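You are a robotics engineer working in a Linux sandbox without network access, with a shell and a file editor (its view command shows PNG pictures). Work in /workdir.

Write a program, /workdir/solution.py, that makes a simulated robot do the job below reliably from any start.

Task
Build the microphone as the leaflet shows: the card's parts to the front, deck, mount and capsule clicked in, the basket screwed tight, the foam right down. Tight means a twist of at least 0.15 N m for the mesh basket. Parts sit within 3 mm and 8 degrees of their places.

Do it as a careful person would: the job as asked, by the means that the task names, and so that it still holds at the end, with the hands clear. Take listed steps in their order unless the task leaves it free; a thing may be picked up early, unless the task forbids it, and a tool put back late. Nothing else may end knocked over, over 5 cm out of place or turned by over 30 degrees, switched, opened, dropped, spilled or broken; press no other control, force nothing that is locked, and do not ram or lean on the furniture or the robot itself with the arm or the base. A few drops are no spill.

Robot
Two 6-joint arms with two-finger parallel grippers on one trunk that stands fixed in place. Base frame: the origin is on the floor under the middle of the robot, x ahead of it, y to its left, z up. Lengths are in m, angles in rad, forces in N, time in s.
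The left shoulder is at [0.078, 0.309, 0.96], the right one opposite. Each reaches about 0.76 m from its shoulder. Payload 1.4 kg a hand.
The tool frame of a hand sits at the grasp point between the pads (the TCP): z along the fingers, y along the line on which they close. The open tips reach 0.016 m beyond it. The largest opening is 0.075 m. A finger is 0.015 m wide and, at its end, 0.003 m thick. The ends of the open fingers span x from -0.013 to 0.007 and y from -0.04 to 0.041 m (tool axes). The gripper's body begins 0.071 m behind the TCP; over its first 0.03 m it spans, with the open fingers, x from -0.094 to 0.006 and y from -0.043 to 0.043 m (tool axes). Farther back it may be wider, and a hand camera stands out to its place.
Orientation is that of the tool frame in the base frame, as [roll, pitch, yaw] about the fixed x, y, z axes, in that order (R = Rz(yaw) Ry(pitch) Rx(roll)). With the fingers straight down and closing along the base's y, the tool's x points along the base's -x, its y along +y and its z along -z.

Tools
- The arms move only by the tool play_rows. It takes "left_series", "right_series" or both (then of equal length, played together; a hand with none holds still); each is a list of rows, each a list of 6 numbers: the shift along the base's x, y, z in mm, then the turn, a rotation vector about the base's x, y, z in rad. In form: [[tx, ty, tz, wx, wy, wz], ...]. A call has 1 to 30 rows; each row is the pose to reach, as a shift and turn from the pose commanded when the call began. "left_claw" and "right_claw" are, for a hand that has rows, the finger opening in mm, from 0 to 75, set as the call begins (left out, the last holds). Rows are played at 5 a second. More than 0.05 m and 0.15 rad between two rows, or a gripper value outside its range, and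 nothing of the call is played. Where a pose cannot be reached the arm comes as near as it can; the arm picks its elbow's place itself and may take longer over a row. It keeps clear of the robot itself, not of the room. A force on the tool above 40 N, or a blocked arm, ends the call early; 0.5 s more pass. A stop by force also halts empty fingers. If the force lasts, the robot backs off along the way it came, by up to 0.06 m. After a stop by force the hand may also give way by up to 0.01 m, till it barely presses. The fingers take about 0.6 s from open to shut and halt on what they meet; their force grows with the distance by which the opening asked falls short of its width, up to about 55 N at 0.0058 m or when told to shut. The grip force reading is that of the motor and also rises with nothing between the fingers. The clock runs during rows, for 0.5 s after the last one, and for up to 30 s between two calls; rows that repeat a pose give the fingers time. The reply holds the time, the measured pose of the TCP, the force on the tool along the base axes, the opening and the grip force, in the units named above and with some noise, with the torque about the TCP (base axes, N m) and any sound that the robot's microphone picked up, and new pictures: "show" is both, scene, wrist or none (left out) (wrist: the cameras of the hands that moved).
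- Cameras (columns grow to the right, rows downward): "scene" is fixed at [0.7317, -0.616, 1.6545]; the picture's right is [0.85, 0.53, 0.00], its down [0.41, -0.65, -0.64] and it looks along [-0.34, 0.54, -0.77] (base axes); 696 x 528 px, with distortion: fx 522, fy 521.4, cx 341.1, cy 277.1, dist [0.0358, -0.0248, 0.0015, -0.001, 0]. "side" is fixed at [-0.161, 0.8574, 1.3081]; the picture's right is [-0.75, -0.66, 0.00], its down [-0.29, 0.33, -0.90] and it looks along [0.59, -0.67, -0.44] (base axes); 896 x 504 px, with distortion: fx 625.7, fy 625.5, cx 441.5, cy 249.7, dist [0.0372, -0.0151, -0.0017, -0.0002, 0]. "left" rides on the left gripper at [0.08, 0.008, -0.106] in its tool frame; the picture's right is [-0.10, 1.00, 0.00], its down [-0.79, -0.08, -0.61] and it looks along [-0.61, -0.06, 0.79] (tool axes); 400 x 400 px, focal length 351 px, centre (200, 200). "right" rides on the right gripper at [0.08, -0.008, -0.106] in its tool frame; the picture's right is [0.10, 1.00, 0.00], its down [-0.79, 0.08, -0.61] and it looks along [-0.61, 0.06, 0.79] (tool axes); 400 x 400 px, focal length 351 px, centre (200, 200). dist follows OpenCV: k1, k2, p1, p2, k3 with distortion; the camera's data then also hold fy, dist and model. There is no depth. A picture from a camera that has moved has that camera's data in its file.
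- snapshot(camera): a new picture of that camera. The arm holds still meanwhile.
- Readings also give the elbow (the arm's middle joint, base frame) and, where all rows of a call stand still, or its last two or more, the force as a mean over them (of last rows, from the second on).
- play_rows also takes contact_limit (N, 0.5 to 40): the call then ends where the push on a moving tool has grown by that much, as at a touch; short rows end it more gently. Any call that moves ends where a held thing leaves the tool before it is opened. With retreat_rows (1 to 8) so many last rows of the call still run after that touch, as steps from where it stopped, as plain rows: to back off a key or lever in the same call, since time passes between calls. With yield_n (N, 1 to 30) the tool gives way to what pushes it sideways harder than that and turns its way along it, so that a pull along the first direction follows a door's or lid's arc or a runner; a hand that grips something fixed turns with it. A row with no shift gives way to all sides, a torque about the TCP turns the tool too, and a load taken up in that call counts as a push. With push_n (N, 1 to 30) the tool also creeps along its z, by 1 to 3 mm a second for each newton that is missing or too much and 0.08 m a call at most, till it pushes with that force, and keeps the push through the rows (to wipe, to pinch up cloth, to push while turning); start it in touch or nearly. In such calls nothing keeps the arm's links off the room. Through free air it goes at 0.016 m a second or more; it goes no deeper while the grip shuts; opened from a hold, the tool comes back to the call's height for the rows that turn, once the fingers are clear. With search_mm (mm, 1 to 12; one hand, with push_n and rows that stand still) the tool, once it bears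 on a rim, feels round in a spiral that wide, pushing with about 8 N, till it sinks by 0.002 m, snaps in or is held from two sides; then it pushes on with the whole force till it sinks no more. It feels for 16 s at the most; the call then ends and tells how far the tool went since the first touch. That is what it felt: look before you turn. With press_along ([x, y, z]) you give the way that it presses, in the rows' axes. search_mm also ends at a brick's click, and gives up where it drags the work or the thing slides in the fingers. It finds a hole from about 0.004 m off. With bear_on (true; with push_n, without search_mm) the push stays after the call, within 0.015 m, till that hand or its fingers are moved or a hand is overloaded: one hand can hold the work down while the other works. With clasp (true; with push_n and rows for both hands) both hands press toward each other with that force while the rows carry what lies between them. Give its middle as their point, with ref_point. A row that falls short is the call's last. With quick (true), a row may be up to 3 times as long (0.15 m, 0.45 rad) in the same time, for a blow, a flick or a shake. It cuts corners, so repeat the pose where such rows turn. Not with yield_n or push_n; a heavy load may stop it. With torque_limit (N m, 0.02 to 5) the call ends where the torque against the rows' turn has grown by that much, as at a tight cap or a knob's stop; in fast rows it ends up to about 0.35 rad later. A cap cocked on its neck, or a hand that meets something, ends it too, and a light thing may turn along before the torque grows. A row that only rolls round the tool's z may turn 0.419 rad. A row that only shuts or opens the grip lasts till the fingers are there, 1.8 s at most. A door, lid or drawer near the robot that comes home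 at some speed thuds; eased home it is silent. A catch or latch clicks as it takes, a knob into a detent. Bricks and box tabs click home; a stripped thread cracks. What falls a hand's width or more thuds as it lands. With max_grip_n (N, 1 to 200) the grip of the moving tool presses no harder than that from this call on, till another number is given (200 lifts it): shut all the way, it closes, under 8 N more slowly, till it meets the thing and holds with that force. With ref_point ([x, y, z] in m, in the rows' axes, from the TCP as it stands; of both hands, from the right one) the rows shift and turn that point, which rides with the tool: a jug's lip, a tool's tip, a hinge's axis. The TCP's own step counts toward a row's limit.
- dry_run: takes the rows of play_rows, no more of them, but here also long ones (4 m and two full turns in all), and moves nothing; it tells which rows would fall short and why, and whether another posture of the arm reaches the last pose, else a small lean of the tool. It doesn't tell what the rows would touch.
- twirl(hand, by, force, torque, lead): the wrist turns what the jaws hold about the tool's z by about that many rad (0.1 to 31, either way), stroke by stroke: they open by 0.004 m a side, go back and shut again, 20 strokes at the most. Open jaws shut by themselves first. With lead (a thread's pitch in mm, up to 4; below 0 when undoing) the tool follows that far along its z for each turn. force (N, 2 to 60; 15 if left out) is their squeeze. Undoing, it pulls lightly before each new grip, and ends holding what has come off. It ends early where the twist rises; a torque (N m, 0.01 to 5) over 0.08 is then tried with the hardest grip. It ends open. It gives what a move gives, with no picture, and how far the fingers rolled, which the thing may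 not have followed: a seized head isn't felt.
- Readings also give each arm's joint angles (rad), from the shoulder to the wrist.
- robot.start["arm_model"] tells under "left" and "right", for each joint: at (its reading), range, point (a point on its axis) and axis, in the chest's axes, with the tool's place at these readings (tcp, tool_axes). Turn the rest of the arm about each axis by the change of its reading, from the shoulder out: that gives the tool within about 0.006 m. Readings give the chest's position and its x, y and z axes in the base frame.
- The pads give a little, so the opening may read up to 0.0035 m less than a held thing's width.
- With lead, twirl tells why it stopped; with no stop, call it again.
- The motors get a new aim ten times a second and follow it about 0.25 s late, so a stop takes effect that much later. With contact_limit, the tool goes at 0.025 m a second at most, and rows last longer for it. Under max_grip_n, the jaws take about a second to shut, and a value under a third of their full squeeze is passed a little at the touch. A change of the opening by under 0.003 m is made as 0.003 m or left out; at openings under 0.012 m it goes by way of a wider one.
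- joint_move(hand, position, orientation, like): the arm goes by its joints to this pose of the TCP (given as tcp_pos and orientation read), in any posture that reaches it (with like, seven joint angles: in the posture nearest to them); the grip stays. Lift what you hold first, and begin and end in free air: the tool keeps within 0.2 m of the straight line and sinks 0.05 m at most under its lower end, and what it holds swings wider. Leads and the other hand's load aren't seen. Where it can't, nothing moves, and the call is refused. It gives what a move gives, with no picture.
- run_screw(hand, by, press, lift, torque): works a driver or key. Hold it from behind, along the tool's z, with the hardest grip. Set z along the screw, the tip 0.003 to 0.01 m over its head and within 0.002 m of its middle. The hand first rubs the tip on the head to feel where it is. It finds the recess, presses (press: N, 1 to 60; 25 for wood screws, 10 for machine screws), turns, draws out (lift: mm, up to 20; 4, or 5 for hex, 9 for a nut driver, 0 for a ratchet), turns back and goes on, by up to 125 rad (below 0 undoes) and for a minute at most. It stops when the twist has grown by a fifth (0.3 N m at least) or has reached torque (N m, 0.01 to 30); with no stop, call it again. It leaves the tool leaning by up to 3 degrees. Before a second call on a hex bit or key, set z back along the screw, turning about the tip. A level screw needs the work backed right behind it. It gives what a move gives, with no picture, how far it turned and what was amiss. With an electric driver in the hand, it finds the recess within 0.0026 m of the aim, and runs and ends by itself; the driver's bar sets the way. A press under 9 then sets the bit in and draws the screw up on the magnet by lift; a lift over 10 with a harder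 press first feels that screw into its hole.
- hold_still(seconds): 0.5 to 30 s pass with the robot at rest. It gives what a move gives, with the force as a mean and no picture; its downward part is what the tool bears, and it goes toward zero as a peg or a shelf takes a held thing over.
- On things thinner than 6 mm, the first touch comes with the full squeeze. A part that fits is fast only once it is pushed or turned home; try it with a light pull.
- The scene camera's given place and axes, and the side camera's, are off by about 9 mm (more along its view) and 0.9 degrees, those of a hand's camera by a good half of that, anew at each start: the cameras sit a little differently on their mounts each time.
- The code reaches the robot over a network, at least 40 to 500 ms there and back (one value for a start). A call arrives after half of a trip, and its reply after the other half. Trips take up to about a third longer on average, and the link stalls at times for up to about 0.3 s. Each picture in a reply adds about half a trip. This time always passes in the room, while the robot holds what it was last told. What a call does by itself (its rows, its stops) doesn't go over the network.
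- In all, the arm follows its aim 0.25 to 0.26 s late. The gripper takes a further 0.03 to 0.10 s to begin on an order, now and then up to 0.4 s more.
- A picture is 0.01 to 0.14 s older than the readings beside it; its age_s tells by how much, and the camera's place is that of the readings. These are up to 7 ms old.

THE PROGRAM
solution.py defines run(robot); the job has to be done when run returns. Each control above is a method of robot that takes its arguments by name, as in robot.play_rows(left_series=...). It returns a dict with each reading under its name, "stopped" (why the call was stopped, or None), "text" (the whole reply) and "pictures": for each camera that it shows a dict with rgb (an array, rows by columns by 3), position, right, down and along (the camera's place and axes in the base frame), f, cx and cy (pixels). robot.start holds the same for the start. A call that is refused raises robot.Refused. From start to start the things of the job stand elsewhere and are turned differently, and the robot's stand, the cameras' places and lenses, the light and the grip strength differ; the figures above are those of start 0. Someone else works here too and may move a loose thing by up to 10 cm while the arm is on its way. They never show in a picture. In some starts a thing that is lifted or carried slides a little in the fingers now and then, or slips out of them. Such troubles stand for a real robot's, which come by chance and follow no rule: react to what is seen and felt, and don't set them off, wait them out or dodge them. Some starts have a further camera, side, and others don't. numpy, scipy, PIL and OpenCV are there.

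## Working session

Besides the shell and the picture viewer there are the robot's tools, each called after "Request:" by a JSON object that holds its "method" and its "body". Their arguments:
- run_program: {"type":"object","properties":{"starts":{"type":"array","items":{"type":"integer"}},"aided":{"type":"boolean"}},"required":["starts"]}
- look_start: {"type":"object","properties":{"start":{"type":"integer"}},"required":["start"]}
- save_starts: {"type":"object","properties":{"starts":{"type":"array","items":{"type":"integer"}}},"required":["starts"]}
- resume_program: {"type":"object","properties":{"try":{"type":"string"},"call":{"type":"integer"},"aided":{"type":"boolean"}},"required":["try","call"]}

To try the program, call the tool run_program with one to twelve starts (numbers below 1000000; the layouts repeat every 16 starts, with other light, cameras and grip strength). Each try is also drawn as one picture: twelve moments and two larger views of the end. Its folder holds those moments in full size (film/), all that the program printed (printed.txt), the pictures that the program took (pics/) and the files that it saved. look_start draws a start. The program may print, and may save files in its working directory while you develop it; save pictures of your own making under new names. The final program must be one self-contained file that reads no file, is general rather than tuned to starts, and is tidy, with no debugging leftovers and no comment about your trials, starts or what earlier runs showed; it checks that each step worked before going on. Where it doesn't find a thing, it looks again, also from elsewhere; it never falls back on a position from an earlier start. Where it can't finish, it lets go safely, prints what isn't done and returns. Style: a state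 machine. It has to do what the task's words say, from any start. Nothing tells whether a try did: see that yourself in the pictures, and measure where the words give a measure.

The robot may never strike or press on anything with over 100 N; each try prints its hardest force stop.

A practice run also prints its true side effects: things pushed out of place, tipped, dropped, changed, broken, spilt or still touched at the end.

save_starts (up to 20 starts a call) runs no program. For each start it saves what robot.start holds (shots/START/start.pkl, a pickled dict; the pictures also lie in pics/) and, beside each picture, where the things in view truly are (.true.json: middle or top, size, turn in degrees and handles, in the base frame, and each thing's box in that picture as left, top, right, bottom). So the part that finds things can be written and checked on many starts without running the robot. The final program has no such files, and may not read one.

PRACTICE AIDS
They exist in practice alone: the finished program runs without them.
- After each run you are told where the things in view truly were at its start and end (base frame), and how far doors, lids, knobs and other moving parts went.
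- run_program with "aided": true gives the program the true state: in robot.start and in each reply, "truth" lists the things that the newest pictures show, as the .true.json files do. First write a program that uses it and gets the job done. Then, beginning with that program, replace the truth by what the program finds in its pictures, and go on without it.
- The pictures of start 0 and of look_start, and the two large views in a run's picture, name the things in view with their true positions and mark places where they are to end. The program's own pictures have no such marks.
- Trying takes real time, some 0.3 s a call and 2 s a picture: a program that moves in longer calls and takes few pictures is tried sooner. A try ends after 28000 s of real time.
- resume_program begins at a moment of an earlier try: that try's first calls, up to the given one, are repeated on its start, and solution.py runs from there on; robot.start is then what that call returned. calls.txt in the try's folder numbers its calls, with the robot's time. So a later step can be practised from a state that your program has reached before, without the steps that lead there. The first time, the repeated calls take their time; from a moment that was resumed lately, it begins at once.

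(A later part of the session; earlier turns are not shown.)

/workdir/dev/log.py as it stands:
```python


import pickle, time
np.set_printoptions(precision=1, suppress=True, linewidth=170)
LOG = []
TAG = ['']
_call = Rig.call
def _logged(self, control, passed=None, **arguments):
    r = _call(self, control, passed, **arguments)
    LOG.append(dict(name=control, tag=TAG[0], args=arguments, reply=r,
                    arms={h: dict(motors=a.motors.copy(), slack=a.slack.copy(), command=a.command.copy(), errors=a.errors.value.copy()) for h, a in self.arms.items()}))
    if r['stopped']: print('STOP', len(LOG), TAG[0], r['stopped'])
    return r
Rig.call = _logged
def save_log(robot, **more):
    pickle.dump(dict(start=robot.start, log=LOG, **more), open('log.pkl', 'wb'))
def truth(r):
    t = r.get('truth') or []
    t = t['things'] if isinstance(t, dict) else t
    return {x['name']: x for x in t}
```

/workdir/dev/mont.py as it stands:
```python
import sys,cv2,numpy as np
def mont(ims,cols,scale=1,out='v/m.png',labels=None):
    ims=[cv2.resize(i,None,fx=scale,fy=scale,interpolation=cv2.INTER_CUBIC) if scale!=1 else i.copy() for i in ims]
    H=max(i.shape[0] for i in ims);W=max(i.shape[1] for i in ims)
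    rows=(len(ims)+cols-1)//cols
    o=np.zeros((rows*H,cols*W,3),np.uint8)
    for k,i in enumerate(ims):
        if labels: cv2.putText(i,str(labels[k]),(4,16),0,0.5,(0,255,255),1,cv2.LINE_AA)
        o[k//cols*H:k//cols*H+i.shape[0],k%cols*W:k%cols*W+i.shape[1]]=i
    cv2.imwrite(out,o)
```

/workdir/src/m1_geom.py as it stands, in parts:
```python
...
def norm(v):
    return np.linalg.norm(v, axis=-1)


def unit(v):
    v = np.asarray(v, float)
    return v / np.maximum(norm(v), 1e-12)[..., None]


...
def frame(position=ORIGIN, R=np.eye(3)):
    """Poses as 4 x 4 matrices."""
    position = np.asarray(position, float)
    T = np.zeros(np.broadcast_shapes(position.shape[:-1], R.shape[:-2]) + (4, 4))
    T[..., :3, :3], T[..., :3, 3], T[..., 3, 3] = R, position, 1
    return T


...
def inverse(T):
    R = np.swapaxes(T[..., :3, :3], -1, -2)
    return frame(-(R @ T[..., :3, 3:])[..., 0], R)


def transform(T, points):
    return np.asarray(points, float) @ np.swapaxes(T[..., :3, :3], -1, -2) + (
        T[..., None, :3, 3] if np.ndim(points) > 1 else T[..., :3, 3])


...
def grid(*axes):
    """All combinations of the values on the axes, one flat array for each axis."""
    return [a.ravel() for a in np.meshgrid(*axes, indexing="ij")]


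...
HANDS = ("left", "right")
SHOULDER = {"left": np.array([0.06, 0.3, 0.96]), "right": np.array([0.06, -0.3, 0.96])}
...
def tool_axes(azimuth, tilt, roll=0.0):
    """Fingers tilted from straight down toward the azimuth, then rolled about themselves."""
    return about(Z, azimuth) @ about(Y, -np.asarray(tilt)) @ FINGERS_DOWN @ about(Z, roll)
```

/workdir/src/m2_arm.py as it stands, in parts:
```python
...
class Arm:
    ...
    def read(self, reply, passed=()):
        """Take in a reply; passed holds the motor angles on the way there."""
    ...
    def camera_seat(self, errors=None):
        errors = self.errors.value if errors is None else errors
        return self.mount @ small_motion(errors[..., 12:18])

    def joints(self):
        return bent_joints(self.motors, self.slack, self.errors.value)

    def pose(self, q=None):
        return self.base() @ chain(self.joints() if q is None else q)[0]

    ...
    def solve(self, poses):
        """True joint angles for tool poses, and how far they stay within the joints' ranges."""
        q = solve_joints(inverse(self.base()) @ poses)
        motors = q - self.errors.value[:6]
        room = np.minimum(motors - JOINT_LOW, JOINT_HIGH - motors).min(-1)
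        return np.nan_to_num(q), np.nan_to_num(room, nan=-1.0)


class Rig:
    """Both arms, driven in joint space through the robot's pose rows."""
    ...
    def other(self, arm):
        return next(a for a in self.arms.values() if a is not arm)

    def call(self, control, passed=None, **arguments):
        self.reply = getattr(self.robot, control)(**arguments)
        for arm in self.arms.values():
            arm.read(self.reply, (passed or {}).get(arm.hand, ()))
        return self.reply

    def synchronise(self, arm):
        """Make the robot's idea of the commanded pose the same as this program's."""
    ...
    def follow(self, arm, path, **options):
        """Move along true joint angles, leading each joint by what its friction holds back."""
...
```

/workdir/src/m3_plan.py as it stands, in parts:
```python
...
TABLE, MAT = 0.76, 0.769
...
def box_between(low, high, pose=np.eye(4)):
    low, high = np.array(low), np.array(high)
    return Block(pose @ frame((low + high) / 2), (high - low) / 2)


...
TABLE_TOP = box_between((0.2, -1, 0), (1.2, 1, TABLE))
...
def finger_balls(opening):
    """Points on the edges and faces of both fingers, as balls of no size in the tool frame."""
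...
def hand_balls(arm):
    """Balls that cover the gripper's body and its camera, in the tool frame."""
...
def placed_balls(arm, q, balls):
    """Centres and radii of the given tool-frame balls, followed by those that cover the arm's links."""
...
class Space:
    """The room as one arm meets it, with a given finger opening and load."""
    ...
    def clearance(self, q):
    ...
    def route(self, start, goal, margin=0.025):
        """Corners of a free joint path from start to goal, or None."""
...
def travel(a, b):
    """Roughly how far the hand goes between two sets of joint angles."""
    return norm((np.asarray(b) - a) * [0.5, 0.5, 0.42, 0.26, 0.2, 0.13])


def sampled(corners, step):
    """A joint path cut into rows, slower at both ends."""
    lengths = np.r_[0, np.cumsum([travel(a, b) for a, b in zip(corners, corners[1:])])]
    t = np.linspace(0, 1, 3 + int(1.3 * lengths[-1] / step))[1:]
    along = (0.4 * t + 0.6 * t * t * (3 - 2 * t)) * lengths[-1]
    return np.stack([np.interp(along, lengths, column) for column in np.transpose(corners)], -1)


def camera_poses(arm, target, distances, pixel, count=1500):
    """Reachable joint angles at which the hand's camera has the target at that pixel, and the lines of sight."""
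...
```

Request:
{"method": "run_program", "body": {"starts": [0,1,2,3,4,5,6,7], "aided": true}}

```text
start 0: the program crashed; ended at 12 s after 6 calls; force stops 0; side effects: none; picture: runs/007_start0/film.png
truly, at the start (base frame, m): microphone foot middle [0.458, -0.132, 0.833], turned 5.0 degrees; circuit card middle [0.49, -0.023, 0.774], turned -39.0 degrees; body tube middle [0.601, 0.015, 0.809], turned -53.0 degrees; foam hood middle [0.554, -0.372, 0.801], turned -170.0 degrees; capsule deck middle [0.546, 0.101, 0.78], turned -88.0 degrees; capsule mount middle [0.461, 0.097, 0.783], turned -88.0 degrees; microphone capsule middle [0.475, -0.252, 0.794], turned -88.0 degrees; mesh basket middle [0.577, -0.267, 0.792], turned 13.0 degrees; microphone leaflet middle [0.516, 0.506, 0.893], turned -86.0 degrees; red test lead first plug middle [0.67, 0.416, 0.766], turned 180.0 degrees
truly, at the end (base frame, m): microphone foot middle [0.458, -0.132, 0.833], turned 5.0 degrees; circuit card middle [0.49, -0.023, 0.774], turned -39.0 degrees; body tube middle [0.601, 0.015, 0.809], turned -53.0 degrees; foam hood middle [0.554, -0.372, 0.801], turned -170.0 degrees; capsule deck middle [0.546, 0.101, 0.78], turned -88.0 degrees; capsule mount middle [0.461, 0.097, 0.783], turned -88.0 degrees; microphone capsule middle [0.475, -0.252, 0.794], turned -88.0 degrees; mesh basket middle [0.577, -0.267, 0.792], turned 13.0 degrees; microphone leaflet middle [0.516, 0.506, 0.893], turned -86.0 degrees; cable tester test button middle [0.692, 0.245, 0.807], slid to -0.0 (shut 0.0, open 0.002); microphone kit board middle [0.514, -0.121, 0.779], turned -88.0 degrees; red test lead first plug middle [0.67, 0.416, 0.766], turned 180.0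 degrees
truly, parts that move: cable tester test button slides from 0 (shut) to 2 (open) mm: -0 at the start, -0 to -0 on the way, -0 at the end
Traceback (most recent call last):
  File "solution.py", line 511, in run
    TAG[0] = 'survey'; rig.call('snapshot', camera=hand); TAG[0] = ''
                       ~~~~~~~~^^^^^^^^^^^^^^^^^^^^^^^^^
  File "solution.py", line 473, in _logged
    r = _call(self, control, passed, **arguments)
  File "solution.py", line 268, in call
    arm.read(self.reply, (passed or {}).get(arm.hand, ()))
    ~~~~~~~~^^^^^^^^^^^^^^^^^^^^^^^^^^^^^^^^^^^^^^^^^^^^^^
  File "solution.py", line 217, in read
    motors = self._read_motors(reply)
  File "solution.py", line 206, in _read_motors
    q = np.array(reply[self.hand + "_joint angles"])[[0, 1, 3, 4, 5, 6]]
                 ~~~~~^^^^^^^^^^^^^^^^^^^^^^^^^^^^^
KeyError: 'left_joint angles'

start 1: the program crashed; ended at 12 s after 6 calls; force stops 0; side effects: none; picture: runs/007_start1/film.png
truly, at the start (base frame, m): microphone foot middle [0.489, 0.031, 0.833], turned -15.0 degrees; circuit card middle [0.495, 0.178, 0.774], turned 69.0 degrees; body tube middle [0.437, 0.233, 0.809], turned -11.0 degrees; foam hood middle [0.483, -0.203, 0.801], turned -51.0 degrees; capsule deck middle [0.591, 0.204, 0.78], turned -103.0 degrees; capsule mount middle [0.486, 0.225, 0.783], turned -92.0 degrees; microphone capsule middle [0.474, -0.125, 0.794], turned -92.0 degrees; mesh basket middle [0.573, -0.114, 0.792], turned 99.0 degrees; microphone leaflet middle [0.539, 0.558, 0.893], turned -88.0 degrees; disc writer verify button middle [0.68, -0.453, 0.802], slid to -0.0 (shut 0.0, open 0.002)
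truly, at the end (base frame, m): microphone foot middle [0.489, 0.031, 0.833], turned -15.0 degrees; circuit card middle [0.495, 0.178, 0.774], turned 69.0 degrees; body tube middle [0.437, 0.233, 0.809], turned -11.0 degrees; foam hood middle [0.483, -0.203, 0.801], turned -51.0 degrees; capsule deck middle [0.591, 0.204, 0.78], turned -103.0 degrees; capsule mount middle [0.486, 0.225, 0.783], turned -92.0 degrees; microphone capsule middle [0.474, -0.125, 0.794], turned -92.0 degrees; mesh basket middle [0.573, -0.114, 0.792], turned 99.0 degrees; microphone leaflet middle [0.539, 0.558, 0.893], turned -88.0 degrees; cable tester test button middle [0.692, 0.295, 0.807], slid to -0.0 (shut 0.0, open 0.002); microphone kit board middle [0.523, 0.003, 0.779], turned -92.0 degrees
truly, parts that move: disc writer verify button slides from 0 (shut) to 2 (open) mm: -0 at the start, -0 to -0 on the way, -0 at the end; cable tester test button slides from 0 (shut) to 2 (open) mm: -0 at the start, -0 to -0 on the way, -0 at the end
Traceback (most recent call last):
  File "solution.py", line 511, in run
    TAG[0] = 'survey'; rig.call('snapshot', camera=hand); TAG[0] = ''
                       ~~~~~~~~^^^^^^^^^^^^^^^^^^^^^^^^^
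  File "solution.py", line 473, in _logged
    r = _call(self, control, passed, **arguments)
  File "solution.py", line 268, in call
    arm.read(self.reply, (passed or {}).get(arm.hand, ()))
    ~~~~~~~~^^^^^^^^^^^^^^^^^^^^^^^^^^^^^^^^^^^^^^^^^^^^^^
  File "solution.py", line 217, in read
    motors = self._read_motors(reply)
  File "solution.py", line 206, in _read_motors
    q = np.array(reply[self.hand + "_joint angles"])[[0, 1, 3, 4, 5, 6]]
                 ~~~~~^^^^^^^^^^^^^^^^^^^^^^^^^^^^^
KeyError: 'left_joint angles'

start 2: the program crashed; ended at 11 s after 6 calls; force stops 0; side effects: none; picture: runs/007_start2/film.png
truly, at the start (base frame, m): microphone foot middle [0.479, 0.009, 0.833], turned 154.0 degrees; circuit card middle [0.399, 0.129, 0.802], turned -90.0 degrees; body tube middle [0.54, 0.362, 0.786], turned -1.0 degrees; foam hood middle [0.487, -0.21, 0.801], turned 17.0 degrees; capsule deck middle [0.49, 0.218, 0.78], turned -90.0 degrees; capsule mount middle [0.405, 0.219, 0.783], turned -90.0 degrees; microphone capsule middle [0.419, -0.163, 0.774], turned -123.0 degrees; mesh basket middle [0.493, -0.137, 0.804], turned -90.0 degrees; microphone leaflet middle [0.465, 0.574, 0.893], turned -94.0 degrees; disc writer verify button middle [0.63, -0.403, 0.802], slid to -0.0 (shut 0.0, open 0.002); disc writer write button middle [0.63, -0.287, 0.802], slid to -0.0 (shut 0.0, open 0.002); drum sampler erase button middle [0.635, -0.575, 0.807], slid to -0.0 (shut 0.0, open 0.002); drum sampler play button middle [0.665, -0.575, 0.807], slid to -0.0 (shut 0.0, open 0.002)
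truly, at the end (base frame, m): microphone foot middle [0.479, 0.009, 0.833], turned 154.0 degrees; circuit card middle [0.399, 0.129, 0.802], turned -90.0 degrees; body tube middle [0.54, 0.362, 0.786], turned -1.0 degrees; foam hood middle [0.487, -0.21, 0.801], turned 17.0 degrees; capsule deck middle [0.49, 0.218, 0.78], turned -90.0 degrees; capsule mount middle [0.405, 0.219, 0.783], turned -90.0 degrees; microphone capsule middle [0.419, -0.163, 0.774], turned -123.0 degrees; mesh basket middle [0.493, -0.137, 0.804], turned -90.0 degrees; microphone leaflet middle [0.465, 0.574, 0.893], turned -94.0 degrees; cable tester test button middle [0.642, 0.345, 0.807], slid to -0.0 (shut 0.0, open 0.002); microphone kit board middle [0.449, -0.002, 0.779], turned -90.0 degrees; cassette deck power switch middle [0.659, 0.16, 0.835], turned to 0.0 degrees (shut 0.0, open 50.0); disc writer verify button middle [0.63, -0.403, 0.802], slid to -0.0 (shut 0.0, open 0.002); cassette deck rewind button middle [0.645, 0.085, 0.826], slid to -0.0 (shut 0.0, open 0.002); disc writer write button middle [0.63, -0.287, 0.802], slid to -0.0 (shut 0.0, open 0.002)
truly, parts that move: disc writer verify button slides from 0 (shut) to 2 (open) mm: -0 at the start, -0 to -0 on the way, -0 at the end; disc writer write button slides from 0 (shut) to 2 (open) mm: -0 at the start, -0 to -0 on the way, -0 at the end; drum sampler erase button slides from 0 (shut) to 2 (open) mm: -0 at the start, -0 to -0 on the way, -0 at the end; drum sampler play button slides from 0 (shut) to 2 (open) mm: -0 at the start, -0 to -0 on the way, -0 at the end; cable tester test button slides from 0 (shut) to 2 (open) mm: -0 at the start, -0 to -0 on the way, -0 at the end; cassette deck power switch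 turns from 0 (shut) to 50 (open) degrees: 0 at the start, 0 to 0 on the way, 0 at the end; cassette deck rewind button slides from 0 (shut) to 2 (open) mm: -0 at the start, -0 to -0 on the way, -0 at the end
Traceback (most recent call last):
  File "solution.py", line 511, in run
    TAG[0] = 'survey'; rig.call('snapshot', camera=hand); TAG[0] = ''
                       ~~~~~~~~^^^^^^^^^^^^^^^^^^^^^^^^^
  File "solution.py", line 473, in _logged
    r = _call(self, control, passed, **arguments)
  File "solution.py", line 268, in call
    arm.read(self.reply, (passed or {}).get(arm.hand, ()))
    ~~~~~~~~^^^^^^^^^^^^^^^^^^^^^^^^^^^^^^^^^^^^^^^^^^^^^^
  File "solution.py", line 217, in read
    motors = self._read_motors(reply)
  File "solution.py", line 206, in _read_motors
    q = np.array(reply[self.hand + "_joint angles"])[[0, 1, 3, 4, 5, 6]]
                 ~~~~~^^^^^^^^^^^^^^^^^^^^^^^^^^^^^
KeyError: 'left_joint angles'

start 3: the program crashed; ended at 15 s after 6 calls; force stops 0; side effects: none; picture: runs/007_start3/film.png
truly, at the start (base frame, m): microphone foot middle [0.376, -0.025, 0.833], turned 149.0 degrees; circuit card middle [0.348, 0.095, 0.802], turned -89.0 degrees; body tube middle [0.491, -0.006, 0.809], turned 98.0 degrees; foam hood middle [0.383, -0.31, 0.801], turned -147.0 degrees; capsule deck middle [0.437, 0.187, 0.78], turned -89.0 degrees; capsule mount middle [0.337, 0.198, 0.774], turned 3.0 degrees; microphone capsule middle [0.33, -0.177, 0.774], turned 137.0 degrees; mesh basket middle [0.451, -0.168, 0.804], turned -89.0 degrees; microphone kit board middle [0.402, -0.034, 0.779], turned -89.0 degrees; cassette deck dub button middle [0.595, -0.075, 0.826], slid to -0.0 (shut 0.0, open 0.002); cassette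 deck input knob middle [0.61, -0.145, 0.831], turned to 162.0 degrees (shut 0.0, open 270.0); cassette deck stop button middle [0.595, -0.035, 0.826], slid to -0.0 (shut 0.0, open 0.002); disc writer write button middle [0.58, -0.287, 0.802], slid to -0.0 (shut 0.0, open 0.002); cassette deck forward button middle [0.595, 0.005, 0.826], slid to -0.0 (shut 0.0, open 0.002); cassette deck rewind button middle [0.595, 0.085, 0.826], slid to -0.0 (shut 0.0, open 0.002); cassette deck play button middle [0.595, 0.045, 0.826], slid to -0.0 (shut 0.0, open 0.002)
truly, at the end (base frame, m): microphone foot middle [0.376, -0.025, 0.833], turned 149.0 degrees; circuit card middle [0.348, 0.095, 0.802], turned -89.0 degrees; body tube middle [0.491, -0.006, 0.809], turned 98.0 degrees; foam hood middle [0.383, -0.31, 0.801], turned -147.0 degrees; capsule deck middle [0.437, 0.187, 0.78], turned -89.0 degrees; capsule mount middle [0.337, 0.198, 0.774], turned 3.0 degrees; microphone capsule middle [0.33, -0.177, 0.774], turned 137.0 degrees; mesh basket middle [0.451, -0.168, 0.804], turned -89.0 degrees; microphone leaflet middle [0.429, 0.55, 0.893], turned -89.0 degrees; cable tester test button middle [0.592, 0.345, 0.807], slid to -0.0 (shut 0.0, open 0.002); disc writer verify button middle [0.58, -0.403, 0.802], slid to -0.0 (shut 0.0, open 0.002); disc writer write button middle [0.58, -0.287, 0.802], slid to -0.0 (shut 0.0, open 0.002); cassette deck rewind button middle [0.595, 0.085, 0.826], slid to -0.0 (shut 0.0, open 0.002); microphone kit board middle [0.402, -0.034, 0.779], turned -89.0 degrees; cassette deck play button middle [0.595, 0.045, 0.826], slid to -0.0 (shut 0.0, open 0.002); drum sampler erase button middle [0.585, -0.575, 0.807], slid to -0.0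 (shut 0.0, open 0.002)
truly, parts that move: cassette deck dub button slides from 0 (shut) to 2 (open) mm: -0 at the start, -0 to -0 on the way, -0 at the end; cassette deck input knob turns from 0 (shut) to 270 (open) degrees: 162 at the start, 162 to 162 on the way, 162 at the end; cassette deck stop button slides from 0 (shut) to 2 (open) mm: -0 at the start, -0 to -0 on the way, -0 at the end; disc writer write button slides from 0 (shut) to 2 (open) mm: -0 at the start, -0 to -0 on the way, -0 at the end; cassette deck forward button slides from 0 (shut) to 2 (open) mm: -0 at the start, -0 to -0 on the way, -0 at the end; cassette deck rewind button slides from 0 (shut) to 2 (open) mm: -0 at the start, -0 to -0 on the way, -0 at the end; cassette deck play button slides from 0 (shut) to 2 (open) mm: -0 at the start, -0 to -0 on the way, -0 at the end; disc writer verify button slides from 0 (shut) to 2 (open) mm: -0 at the start, -0 to -0 on the way, -0 at the end
Traceback (most recent call last):
  File "solution.py", line 511, in run
    TAG[0] = 'survey'; rig.call('snapshot', camera=hand); TAG[0] = ''
                       ~~~~~~~~^^^^^^^^^^^^^^^^^^^^^^^^^
  File "solution.py", line 473, in _logged
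    r = _call(self, control, passed, **arguments)
  File "solution.py", line 268, in call
    arm.read(self.reply, (passed or {}).get(arm.hand, ()))
    ~~~~~~~~^^^^^^^^^^^^^^^^^^^^^^^^^^^^^^^^^^^^^^^^^^^^^^
  File "solution.py", line 217, in read
    motors = self._read_motors(reply)
  File "solution.py", line 206, in _read_motors
    q = np.array(reply[self.hand + "_joint angles"])[[0, 1, 3, 4, 5, 6]]
                 ~~~~~^^^^^^^^^^^^^^^^^^^^^^^^^^^^^
KeyError: 'left_joint angles'

start 4: the program crashed; ended at 14 s after 6 calls; force stops 0; side effects: none; picture: runs/007_start4/film.png
truly, at the start (base frame, m): microphone foot middle [0.388, -0.217, 0.833], turned 170.0 degrees; circuit card middle [0.352, -0.055, 0.802], turned -90.0 degrees; body tube middle [0.391, 0.142, 0.8], turned 70.0 degrees; foam hood middle [0.326, -0.394, 0.801], turned -76.0 degrees; capsule deck middle [0.444, 0.035, 0.78], turned -90.0 degrees; capsule mount middle [0.359, 0.035, 0.783], turned -90.0 degrees; microphone capsule middle [0.362, -0.349, 0.774], turned -178.0 degrees; mesh basket middle [0.446, -0.321, 0.804], turned -90.0 degrees; microphone kit board middle [0.402, -0.185, 0.779], turned -90.0 degrees; cassette deck dub button middle [0.595, -0.225, 0.826], slid to -0.0 (shut 0.0, open 0.002); cassette deck input knob middle [0.61, -0.295, 0.831], turned to 162.0 degrees (shut 0.0, open 270.0); cassette deck stop button middle [0.595, -0.185, 0.826], slid to -0.0 (shut 0.0, open 0.002); cassette deck forward button middle [0.595, -0.145, 0.826], slid to -0.0 (shut 0.0, open 0.002); disc writer write button middle [0.58, -0.437, 0.802], slid to -0.0 (shut 0.0, open 0.002); cassette deck play button middle [0.595, -0.105, 0.826], slid to -0.0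 (shut 0.0, open 0.002); cassette deck power switch middle [0.609, 0.01, 0.835], turned to 0.0 degrees (shut 0.0, open 50.0)
truly, at the end (base frame, m): microphone foot middle [0.388, -0.217, 0.833], turned 170.0 degrees; circuit card middle [0.352, -0.055, 0.802], turned -90.0 degrees; body tube middle [0.391, 0.142, 0.8], turned 70.0 degrees; foam hood middle [0.326, -0.394, 0.801], turned -76.0 degrees; capsule deck middle [0.444, 0.035, 0.78], turned -90.0 degrees; capsule mount middle [0.359, 0.035, 0.783], turned -90.0 degrees; microphone capsule middle [0.362, -0.349, 0.774], turned -178.0 degrees; mesh basket middle [0.446, -0.321, 0.804], turned -90.0 degrees; microphone leaflet middle [0.409, 0.441, 0.893], turned -89.0 degrees; microphone kit board middle [0.402, -0.185, 0.779], turned -90.0 degrees; red test lead first plug middle [0.57, 0.366, 0.766], turned 180.0 degrees; cable tester test button middle [0.592, 0.195, 0.807], slid to -0.0 (shut 0.0, open 0.002); disc writer write button middle [0.58, -0.437, 0.802], slid to -0.0 (shut 0.0, open 0.002); adapter drawer middle [0.482, 0.362, 0.638], slid to 0.0 (shut 0.0, open 0.336); cassette deck input knob middle [0.61, -0.295, 0.831], turned to 162.0 degrees (shut 0.0, open 270.0); cassette deck dub button middle [0.595, -0.225, 0.826], slid to -0.0 (shut 0.0, open 0.002)
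truly, parts that move: cassette deck dub button slides from 0 (shut) to 2 (open) mm: -0 at the start, -0 to -0 on the way, -0 at the end; cassette deck input knob turns from 0 (shut) to 270 (open) degrees: 162 at the start, 162 to 162 on the way, 162 at the end; cassette deck stop button slides from 0 (shut) to 2 (open) mm: -0 at the start, -0 to -0 on the way, -0 at the end; cassette deck forward button slides from 0 (shut) to 2 (open) mm: -0 at the start, -0 to -0 on the way, -0 at the end; disc writer write button slides from 0 (shut) to 2 (open) mm: -0 at the start, -0 to -0 on the way, -0 at the end; cassette deck play button slides from 0 (shut) to 2 (open) mm: -0 at the start, -0 to -0 on the way, -0 at the end; cassette deck power switch turns from 0 (shut) to 50 (open) degrees: 0 at the start, 0 to 0 on the way, 0 at the end; disc writer verify button slides from 0 (shut) to 2 (open) mm: -0 at the start, -0 to -0 on the way, -0 at the end
Traceback (most recent call last):
  File "solution.py", line 511, in run
    TAG[0] = 'survey'; rig.call('snapshot', camera=hand); TAG[0] = ''
                       ~~~~~~~~^^^^^^^^^^^^^^^^^^^^^^^^^
  File "solution.py", line 473, in _logged
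    r = _call(self, control, passed, **arguments)
  File "solution.py", line 268, in call
    arm.read(self.reply, (passed or {}).get(arm.hand, ()))
    ~~~~~~~~^^^^^^^^^^^^^^^^^^^^^^^^^^^^^^^^^^^^^^^^^^^^^^
  File "solution.py", line 217, in read
    motors = self._read_motors(reply)
  File "solution.py", line 206, in _read_motors
    q = np.array(reply[self.hand + "_joint angles"])[[0, 1, 3, 4, 5, 6]]
                 ~~~~~^^^^^^^^^^^^^^^^^^^^^^^^^^^^^
KeyError: 'left_joint angles'

start 5: the program crashed; ended at 11 s after 6 calls; force stops 0; side effects: none; picture: runs/007_start5/film.png
truly, at the start (base frame, m): microphone foot middle [0.504, 0.035, 0.833], turned -56.0 degrees; circuit card middle [0.466, 0.207, 0.774], turned 179.0 degrees; body tube middle [0.538, 0.408, 0.785], turned -17.0 degrees; foam hood middle [0.541, -0.267, 0.792], turned 170.0 degrees; capsule deck middle [0.525, 0.276, 0.78], turned -90.0 degrees; capsule mount middle [0.44, 0.277, 0.783], turned -90.0 degrees; microphone capsule middle [0.467, -0.102, 0.774], turned 22.0 degrees; mesh basket middle [0.515, -0.068, 0.792], turned 68.0 degrees; microphone kit board middle [0.484, 0.057, 0.779], turned -90.0 degrees; cassette deck power switch middle [0.659, 0.21, 0.835], turned to 0.0 degrees (shut 0.0, open 50.0); cassette deck rewind button middle [0.645, 0.135, 0.826], slid to -0.0 (shut 0.0, open 0.002); cassette deck play button middle [0.645, 0.095, 0.826], slid to -0.0 (shut 0.0, open 0.002); disc writer verify button middle [0.63, -0.353, 0.802], slid to -0.0 (shut 0.0, open 0.002); cassette deck forward button middle [0.645, 0.055, 0.826], slid to -0.0 (shut 0.0, open 0.002); drum sampler erase button middle [0.635, -0.525, 0.807], slid to -0.0 (shut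 0.0, open 0.002); cable tester test button middle [0.642, 0.395, 0.807], slid to -0.0 (shut 0.0, open 0.002)
truly, at the end (base frame, m): microphone foot middle [0.504, 0.035, 0.833], turned -56.0 degrees; circuit card middle [0.466, 0.207, 0.774], turned 179.0 degrees; body tube middle [0.538, 0.408, 0.785], turned -17.0 degrees; foam hood middle [0.541, -0.267, 0.792], turned 170.0 degrees; capsule deck middle [0.525, 0.276, 0.78], turned -90.0 degrees; capsule mount middle [0.44, 0.277, 0.783], turned -90.0 degrees; microphone capsule middle [0.467, -0.102, 0.774], turned 22.0 degrees; mesh basket middle [0.515, -0.068, 0.792], turned 68.0 degrees; microphone kit board middle [0.484, 0.057, 0.779], turned -90.0 degrees; cable tester test button middle [0.642, 0.395, 0.807], slid to -0.0 (shut 0.0, open 0.002); cassette deck power switch middle [0.659, 0.21, 0.835], turned to 0.0 degrees (shut 0.0, open 50.0); microphone leaflet middle [0.485, 0.649, 0.893], turned -87.0 degrees; cassette deck rewind button middle [0.645, 0.135, 0.826], slid to -0.0 (shut 0.0, open 0.002); cassette deck play button middle [0.645, 0.095, 0.826], slid to -0.0 (shut 0.0, open 0.002); disc writer verify button middle [0.63, -0.353, 0.802], slid to -0.0 (shut 0.0, open 0.002)
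truly, parts that move: cassette deck power switch turns from 0 (shut) to 50 (open) degrees: 0 at the start, 0 to 0 on the way, 0 at the end; cassette deck rewind button slides from 0 (shut) to 2 (open) mm: -0 at the start, -0 to -0 on the way, -0 at the end; cassette deck play button slides from 0 (shut) to 2 (open) mm: -0 at the start, -0 to -0 on the way, -0 at the end; disc writer verify button slides from 0 (shut) to 2 (open) mm: -0 at the start, -0 to -0 on the way, -0 at the end; cassette deck forward button slides from 0 (shut) to 2 (open) mm: -0 at the start, -0 to -0 on the way, -0 at the end; drum sampler erase button slides from 0 (shut) to 2 (open) mm: -0 at the start, -0 to -0 on the way, -0 at the end; cable tester test button slides from 0 (shut) to 2 (open) mm: -0 at the start, -0 to -0 on the way, -0 at the end; disc writer write button slides from 0 (shut) to 2 (open) mm: -0 at the start, -0 to -0 on the way, -0 at the end
Traceback (most recent call last):
  File "solution.py", line 511, in run
    TAG[0] = 'survey'; rig.call('snapshot', camera=hand); TAG[0] = ''
                       ~~~~~~~~^^^^^^^^^^^^^^^^^^^^^^^^^
  File "solution.py", line 473, in _logged
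    r = _call(self, control, passed, **arguments)
  File "solution.py", line 268, in call
    arm.read(self.reply, (passed or {}).get(arm.hand, ()))
    ~~~~~~~~^^^^^^^^^^^^^^^^^^^^^^^^^^^^^^^^^^^^^^^^^^^^^^
  File "solution.py", line 217, in read
    motors = self._read_motors(reply)
  File "solution.py", line 206, in _read_motors
    q = np.array(reply[self.hand + "_joint angles"])[[0, 1, 3, 4, 5, 6]]
                 ~~~~~^^^^^^^^^^^^^^^^^^^^^^^^^^^^^
KeyError: 'left_joint angles'

start 6: the program crashed; ended at 12 s after 6 calls; force stops 0; side effects: none; picture: runs/007_start6/film.png
truly, at the start (base frame, m): microphone foot middle [0.423, 0.021, 0.833], turned -115.0 degrees; circuit card middle [0.401, 0.167, 0.802], turned -89.0 degrees; body tube middle [0.505, 0.145, 0.809], turned -155.0 degrees; foam hood middle [0.433, -0.189, 0.801], turned -144.0 degrees; capsule deck middle [0.491, 0.258, 0.78], turned -89.0 degrees; capsule mount middle [0.406, 0.258, 0.783], turned -89.0 degrees; microphone capsule middle [0.419, -0.125, 0.774], turned 134.0 degrees; mesh basket middle [0.5, -0.096, 0.804], turned -89.0 degrees; microphone kit board middle [0.454, 0.038, 0.779], turned -89.0 degrees; cassette deck power switch middle [0.659, 0.21, 0.835], turned to 0.0 degrees (shut 0.0, open 50.0); cassette deck rewind button middle [0.645, 0.135, 0.826], slid to -0.0 (shut 0.0, open 0.002); cassette deck play button middle [0.645, 0.095, 0.826], slid to -0.0 (shut 0.0, open 0.002); cassette deck forward button middle [0.645, 0.055, 0.826], slid to -0.0 (shut 0.0, open 0.002); cable tester test button middle [0.642, 0.395, 0.807], slid to -0.0 (shut 0.0, open 0.002); disc writer verify button middle [0.63, -0.353, 0.802], slid to -0.0 (shut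 0.0, open 0.002); drum sampler erase button middle [0.635, -0.525, 0.807], slid to -0.0 (shut 0.0, open 0.002)
truly, at the end (base frame, m): microphone foot middle [0.423, 0.021, 0.833], turned -115.0 degrees; circuit card middle [0.401, 0.167, 0.802], turned -89.0 degrees; body tube middle [0.505, 0.145, 0.809], turned -155.0 degrees; foam hood middle [0.433, -0.189, 0.801], turned -144.0 degrees; capsule deck middle [0.491, 0.258, 0.78], turned -89.0 degrees; capsule mount middle [0.406, 0.258, 0.783], turned -89.0 degrees; microphone capsule middle [0.419, -0.125, 0.774], turned 134.0 degrees; mesh basket middle [0.5, -0.096, 0.804], turned -89.0 degrees; microphone leaflet middle [0.454, 0.592, 0.893], turned -88.0 degrees; microphone kit board middle [0.454, 0.038, 0.779], turned -89.0 degrees; cable tester test button middle [0.642, 0.395, 0.807], slid to -0.0 (shut 0.0, open 0.002); cassette deck power switch middle [0.659, 0.21, 0.835], turned to 0.0 degrees (shut 0.0, open 50.0); cassette deck rewind button middle [0.645, 0.135, 0.826], slid to -0.0 (shut 0.0, open 0.002); disc writer verify button middle [0.63, -0.353, 0.802], slid to -0.0 (shut 0.0, open 0.002); cassette deck play button middle [0.645, 0.095, 0.826], slid to -0.0 (shut 0.0, open 0.002)
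truly, parts that move: cassette deck power switch turns from 0 (shut) to 50 (open) degrees: 0 at the start, 0 to 0 on the way, 0 at the end; cassette deck rewind button slides from 0 (shut) to 2 (open) mm: -0 at the start, -0 to -0 on the way, -0 at the end; cassette deck play button slides from 0 (shut) to 2 (open) mm: -0 at the start, -0 to -0 on the way, -0 at the end; cassette deck forward button slides from 0 (shut) to 2 (open) mm: -0 at the start, -0 to -0 on the way, -0 at the end; cable tester test button slides from 0 (shut) to 2 (open) mm: -0 at the start, -0 to -0 on the way, -0 at the end; disc writer verify button slides from 0 (shut) to 2 (open) mm: -0 at the start, -0 to -0 on the way, -0 at the end; drum sampler erase button slides from 0 (shut) to 2 (open) mm: -0 at the start, -0 to -0 on the way, -0 at the end; microphone drawer slides from 0 (shut) to 336 (open) mm: 0 at the start, 0 to 0 on the way, 0 at the end
Traceback (most recent call last):
  File "solution.py", line 511, in run
    TAG[0] = 'survey'; rig.call('snapshot', camera=hand); TAG[0] = ''
                       ~~~~~~~~^^^^^^^^^^^^^^^^^^^^^^^^^
  File "solution.py", line 473, in _logged
    r = _call(self, control, passed, **arguments)
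  File "solution.py", line 268, in call
    arm.read(self.reply, (passed or {}).get(arm.hand, ()))
    ~~~~~~~~^^^^^^^^^^^^^^^^^^^^^^^^^^^^^^^^^^^^^^^^^^^^^^
  File "solution.py", line 217, in read
    motors = self._read_motors(reply)
  File "solution.py", line 206, in _read_motors
    q = np.array(reply[self.hand + "_joint angles"])[[0, 1, 3, 4, 5, 6]]
                 ~~~~~^^^^^^^^^^^^^^^^^^^^^^^^^^^^^
KeyError: 'left_joint angles'

start 7: the program crashed; ended at 10 s after 6 calls; force stops 0; side effects: none; picture: runs/007_start7/film.png
truly, at the start (base frame, m): microphone foot middle [0.542, -0.051, 0.833], turned -177.0 degrees; circuit card middle [0.458, 0.024, 0.774], turned -53.0 degrees; body tube middle [0.419, -0.11, 0.809], turned -13.0 degrees; foam hood middle [0.493, -0.271, 0.801], turned -159.0 degrees; capsule deck middle [0.543, 0.186, 0.78], turned -88.0 degrees; capsule mount middle [0.468, 0.168, 0.774], turned 162.0 degrees; microphone capsule middle [0.473, -0.167, 0.794], turned -88.0 degrees; mesh basket middle [0.561, -0.149, 0.792], turned 162.0 degrees; microphone leaflet middle [0.536, 0.479, 0.893], turned -87.0 degrees
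truly, at the end (base frame, m): microphone foot middle [0.542, -0.051, 0.833], turned -177.0 degrees; circuit card middle [0.458, 0.024, 0.774], turned -53.0 degrees; body tube middle [0.419, -0.11, 0.809], turned -13.0 degrees; foam hood middle [0.493, -0.271, 0.801], turned -159.0 degrees; capsule deck middle [0.543, 0.186, 0.78], turned -88.0 degrees; capsule mount middle [0.468, 0.168, 0.774], turned 162.0 degrees; microphone capsule middle [0.473, -0.167, 0.794], turned -88.0 degrees; mesh basket middle [0.561, -0.149, 0.792], turned 162.0 degrees; microphone leaflet middle [0.536, 0.479, 0.893], turned -87.0 degrees; cable tester test button middle [0.692, 0.295, 0.807], slid to -0.0 (shut 0.0, open 0.002)
truly, parts that move: cable tester test button slides from 0 (shut) to 2 (open) mm: -0 at the start, -0 to -0 on the way, -0 at the end
Traceback (most recent call last):
  File "solution.py", line 511, in run
    TAG[0] = 'survey'; rig.call('snapshot', camera=hand); TAG[0] = ''
                       ~~~~~~~~^^^^^^^^^^^^^^^^^^^^^^^^^
  File "solution.py", line 473, in _logged
    r = _call(self, control, passed, **arguments)
  File "solution.py", line 268, in call
    arm.read(self.reply, (passed or {}).get(arm.hand, ()))
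    ~~~~~~~~^^^^^^^^^^^^^^^^^^^^^^^^^^^^^^^^^^^^^^^^^^^^^^
  File "solution.py", line 217, in read
    motors = self._read_motors(reply)
  File "solution.py", line 206, in _read_motors
    q = np.array(reply[self.hand + "_joint angles"])[[0, 1, 3, 4, 5, 6]]
                 ~~~~~^^^^^^^^^^^^^^^^^^^^^^^^^^^^^
KeyError: 'left_joint angles'
```

```bash
cd /workdir
python3 - <<'E'
s=open('src/m2_arm.py').read()
s+='''
    def photograph(self, *arms):
        """New pictures from these arms' cameras."""
        rows = {arm.hand + "_series": [[0.0] * 6] for arm in arms}
        return self.call("play_rows", show="wrist", **rows)["pictures"]
'''
open('src/m2_arm.py','w').write(s)
s=open('dev/e5.py').read().replace("rig.call('snapshot', camera=hand)","rig.photograph(arm)");open('dev/e5.py','w').write(s)
E
cat src/m1_geom.py src/m2_arm.py src/m3_plan.py dev/log.py dev/e5.py > solution.py; python3 dev/fake.py 3; rm -rf runs/007_*
```

```text
26 calls 2.6358957290649414
```

Request:
{"method": "run_program", "body": {"starts": [13], "aided": true}}

```text
start 13: the program ran to its end; ended at 75 s after 26 calls; force stops 0; side effects: none; picture: runs/008_start13/film.png
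truly, at the start (base frame, m): microphone foot middle [0.443, 0.024, 0.833], turned -2.0 degrees; circuit card middle [0.393, 0.122, 0.774], turned -153.0 degrees; body tube middle [0.405, 0.391, 0.785], turned -176.0 degrees; foam hood middle [0.31, -0.168, 0.799], turned 141.0 degrees; capsule deck middle [0.477, 0.26, 0.78], turned -83.0 degrees; capsule mount middle [0.372, 0.265, 0.783], turned -90.0 degrees; microphone capsule middle [0.375, -0.085, 0.794], turned -90.0 degrees; mesh basket middle [0.488, -0.068, 0.792], turned 79.0 degrees; cassette deck power switch middle [0.609, 0.21, 0.835], turned to 0.0 degrees (shut 0.0, open 50.0); disc writer verify button middle [0.58, -0.353, 0.802], slid to -0.0 (shut 0.0, open 0.002); microphone kit board middle [0.419, 0.046, 0.779], turned -90.0 degrees; cable tester test button middle [0.592, 0.395, 0.807], slid to -0.0 (shut 0.0, open 0.002); cassette deck rewind button middle [0.595, 0.135, 0.826], slid to -0.0 (shut 0.0, open 0.002); drum sampler erase button middle [0.585, -0.525, 0.807], slid to -0.0 (shut 0.0, open 0.002); microphone leaflet middle [0.41, 0.62, 0.893], turned -92.0 degrees; cassette deck play button middle [0.595, 0.095, 0.826], slid to -0.0 (shut 0.0, open 0.002)
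truly, at the end (base frame, m): microphone foot middle [0.443, 0.024, 0.833], turned -2.0 degrees; circuit card middle [0.393, 0.122, 0.774], turned -153.0 degrees; body tube middle [0.405, 0.391, 0.785], turned -176.0 degrees; foam hood middle [0.31, -0.168, 0.799], turned 141.0 degrees; capsule deck middle [0.477, 0.26, 0.78], turned -83.0 degrees; capsule mount middle [0.372, 0.265, 0.783], turned -90.0 degrees; microphone capsule middle [0.375, -0.085, 0.794], turned -90.0 degrees; mesh basket middle [0.488, -0.068, 0.792], turned 79.0 degrees; microphone leaflet middle [0.41, 0.62, 0.893], turned -92.0 degrees; disc writer verify button middle [0.58, -0.353, 0.802], slid to -0.0 (shut 0.0, open 0.002); cable tester test button middle [0.592, 0.395, 0.807], slid to -0.0 (shut 0.0, open 0.002); disc writer write button middle [0.58, -0.237, 0.802], slid to -0.0 (shut 0.0, open 0.002); drum sampler erase button middle [0.585, -0.525, 0.807], slid to -0.0 (shut 0.0, open 0.002); cassette deck power switch middle [0.609, 0.21, 0.835], turned to 0.0 degrees (shut 0.0, open 50.0); red test lead first plug middle [0.57, 0.566, 0.766], turned 180.0 degrees; drum sampler play button middle [0.615, -0.525, 0.807], slid to -0.0 (shut 0.0, open 0.002)
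truly, parts that move: cassette deck power switch turns from 0 (shut) to 50 (open) degrees: 0 at the start, 0 to 0 on the way, 0 at the end; disc writer verify button slides from 0 (shut) to 2 (open) mm: -0 at the start, -0 to -0 on the way, -0 at the end; cable tester test button slides from 0 (shut) to 2 (open) mm: -0 at the start, -0 to -0 on the way, -0 at the end; cassette deck rewind button slides from 0 (shut) to 2 (open) mm: -0 at the start, -0 to -0 on the way, -0 at the end; drum sampler erase button slides from 0 (shut) to 2 (open) mm: -0 at the start, -0 to -0 on the way, -0 at the end; cassette deck play button slides from 0 (shut) to 2 (open) mm: -0 at the start, -0 to -0 on the way, -0 at the end; disc writer write button slides from 0 (shut) to 2 (open) mm: -0 at the start, -0 to -0 on the way, -0 at the end; drum sampler play button slides from 0 (shut) to 2 (open) mm: -0 at the start, -0 to -0 on the way, -0 at the end
```

```bash
cd /workdir && python3 - <<'E'
import sys,pickle,cv2;sys.path.insert(0,'dev')
from mont import mont
d=pickle.load(open('runs/008_start13/log.pkl','rb'))
ims=[cv2.rotate(p['rgb'][...,::-1].copy(),cv2.ROTATE_180) for l in d['log'] if l['tag']=='survey' for p in l['reply']['pictures'].values()]
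mont(ims,5,.7,'v/a.png')
E
```

```text
(no output)
```

View /workdir/v/a.png

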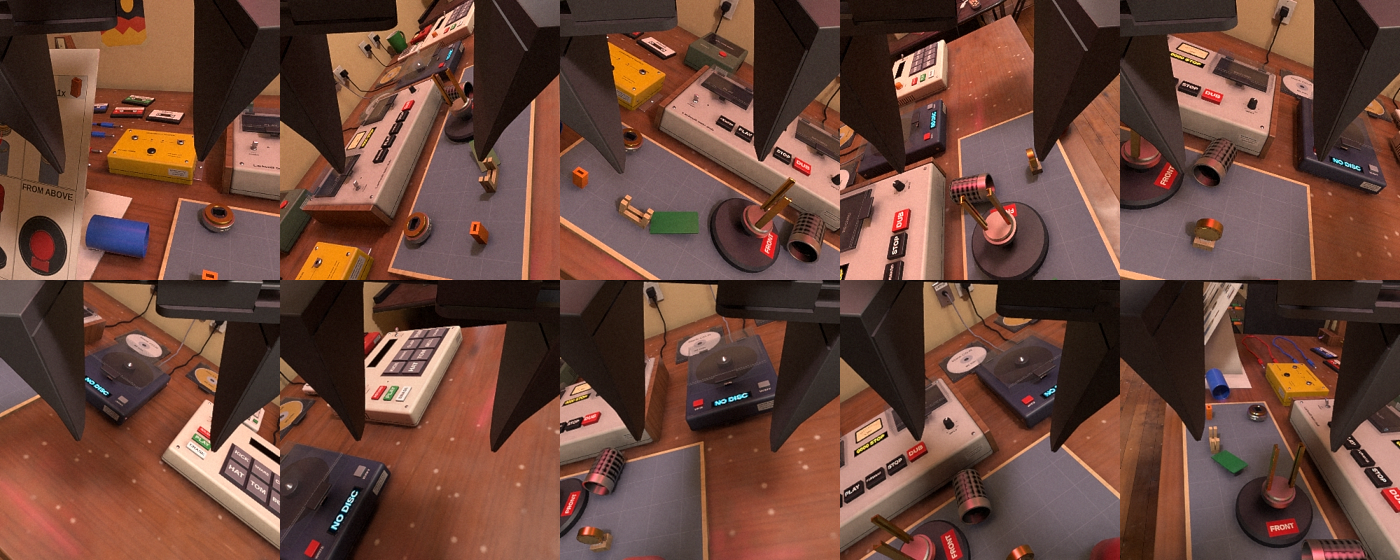

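```bash
cd /workdir && cat > dev/e5.py <<'E'


def open_view(camera, points):
    """Which points the cameras show clear of the open fingers, and from how far."""
    local = transform(inverse(camera), points)
    u, v = np.moveaxis(local[..., :2] / np.maximum(local[..., 2:], 1e-3) * 351 + 200, -1, 0)
    inside = (local[..., 2] > 0) & (np.abs(u - 200) < 180) & (v > 20)
    return inside & ((v < 150) | ((np.abs(u - 200) < 70) & (v < 290))), norm(local)


def run(robot):
    rig = Rig(robot)
    unknown = [TABLE_TOP, box_between((0.29, -1, 0), (1.2, 1, 0.9)), box_between((0.38, 0.15, 0), (1.2, 1, 1.03))]
    def space(arm):
        o = rig.other(arm)
        return Space(arm, unknown, placed_balls(o, o.joints(), np.vstack([finger_balls(o.opening)[::3], hand_balls(o)])))
    def go(arm, q):
        r = space(arm).route(arm.joints(), q)
        if r is None: print('no route'); return
        rig.follow(arm, sampled(r, 0.04))
    def park(arm):
        go(arm, arm.solve(frame((0.24, 0.38 * np.sign(SHOULDER[arm.hand][1]), 1.0), tool_axes(0, 0.1)))[0])
    try:
        for arm in rig.arms.values():
            rig.synchronise(arm)
        for arm in rig.arms.values():
            park(arm)
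        T = truth(robot.start)
        for hand, t in (('right', (.45, .0)), ('left', (.45, -.12))):
            arm = rig.arms[hand]; s = np.sign(SHOULDER[hand][1])
            q, sight = camera_poses(arm, np.array([*t, MAT]), (0.42, 0.5), (200, 110), 6000)
            cam = arm.pose(q) @ arm.camera_seat()
            cost = -(sight @ unit([.3, -s, -1.1])) * 3 + np.abs(cam[:, 2, 0]) + 10 * (space(arm).clearance(q) < 0.03)
            go(arm, q[cost.argmin()])
            TAG[0] = 'find'; rig.photograph(arm); TAG[0] = ''
            T.update(truth(rig.reply))
            if hand == 'right': park(arm)
        b = T['microphone kit board']['centre'] if 'microphone kit board' in T else [.46, -.05]
        x, y = grid(np.linspace(-.13, .13, 9), np.linspace(-.39, .39, 27))
        cells = np.c_[x + b[0], y + b[1], 0 * x + .79]
        seen = np.zeros(len(cells))
        for hand in HANDS:
            arm = rig.arms[hand]; s = np.sign(SHOULDER[hand][1])
            q = np.vstack([camera_poses(arm, c, (0.27, 0.42), (200, 95), 300)[0] for c in cells[y * s > -.12][::7]])
            q = q[space(arm).clearance(q) > 0.03]
            cam = arm.pose(q) @ arm.camera_seat()
            vis, dist = open_view(cam, cells)
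            worth = vis * np.minimum(1, 0.34 / dist) ** 4 * (cam[:, 2, 3:] - .79 > .55 * dist) * np.where(y * s > -.05, 1, .3)
            for k in range(5):
                i = (worth @ 0.3 ** seen / 10 - travel(arm.joints(), q)).argmax()
                go(arm, q[i]); seen += worth[i]
                TAG[0] = 'survey'; rig.photograph(arm); TAG[0] = ''
            park(arm)
        if not robot.start.get('truth'): print(np.round(seen.reshape(9, 27)).astype(int))
    finally:
        save_log(robot)
E
cat src/m1_geom.py src/m2_arm.py src/m3_plan.py dev/log.py dev/e5.py > solution.py; python3 dev/fake.py 3
```

```text
[[1 2 2 3 2 2 1 1 3 3 2 2 2 2 1 2 1 2 2 2 2 2 2 1 1 1 1]
 [2 2 2 3 3 3 3 2 3 3 2 2 2 2 1 2 2 2 2 2 2 2 2 1 1 1 1]
 [2 2 3 4 4 4 3 2 3 3 2 2 2 2 2 2 2 1 2 2 2 2 2 1 1 1 1]
 [2 3 3 3 4 4 3 2 3 3 2 2 3 4 3 2 2 2 2 3 2 1 1 1 1 1 0]
 [2 3 3 2 4 4 3 3 3 2 2 1 2 3 2 1 1 2 2 2 2 2 2 1 0 0 1]
 [2 3 3 3 3 3 2 3 3 2 2 2 3 3 2 1 1 2 2 2 2 2 1 1 0 0 0]
 [2 3 3 3 2 2 2 3 2 1 1 1 3 3 2 2 1 2 2 2 1 1 1 1 0 0 0]
 [1 2 3 2 2 2 1 2 2 2 1 0 1 2 2 1 1 1 1 1 1 1 1 1 0 0 0]
 [1 2 1 1 1 0 0 1 1 1 1 0 1 1 1 1 1 1 1 1 1 1 1 0 0 0 0]]
31 calls 4.169273138046265
```

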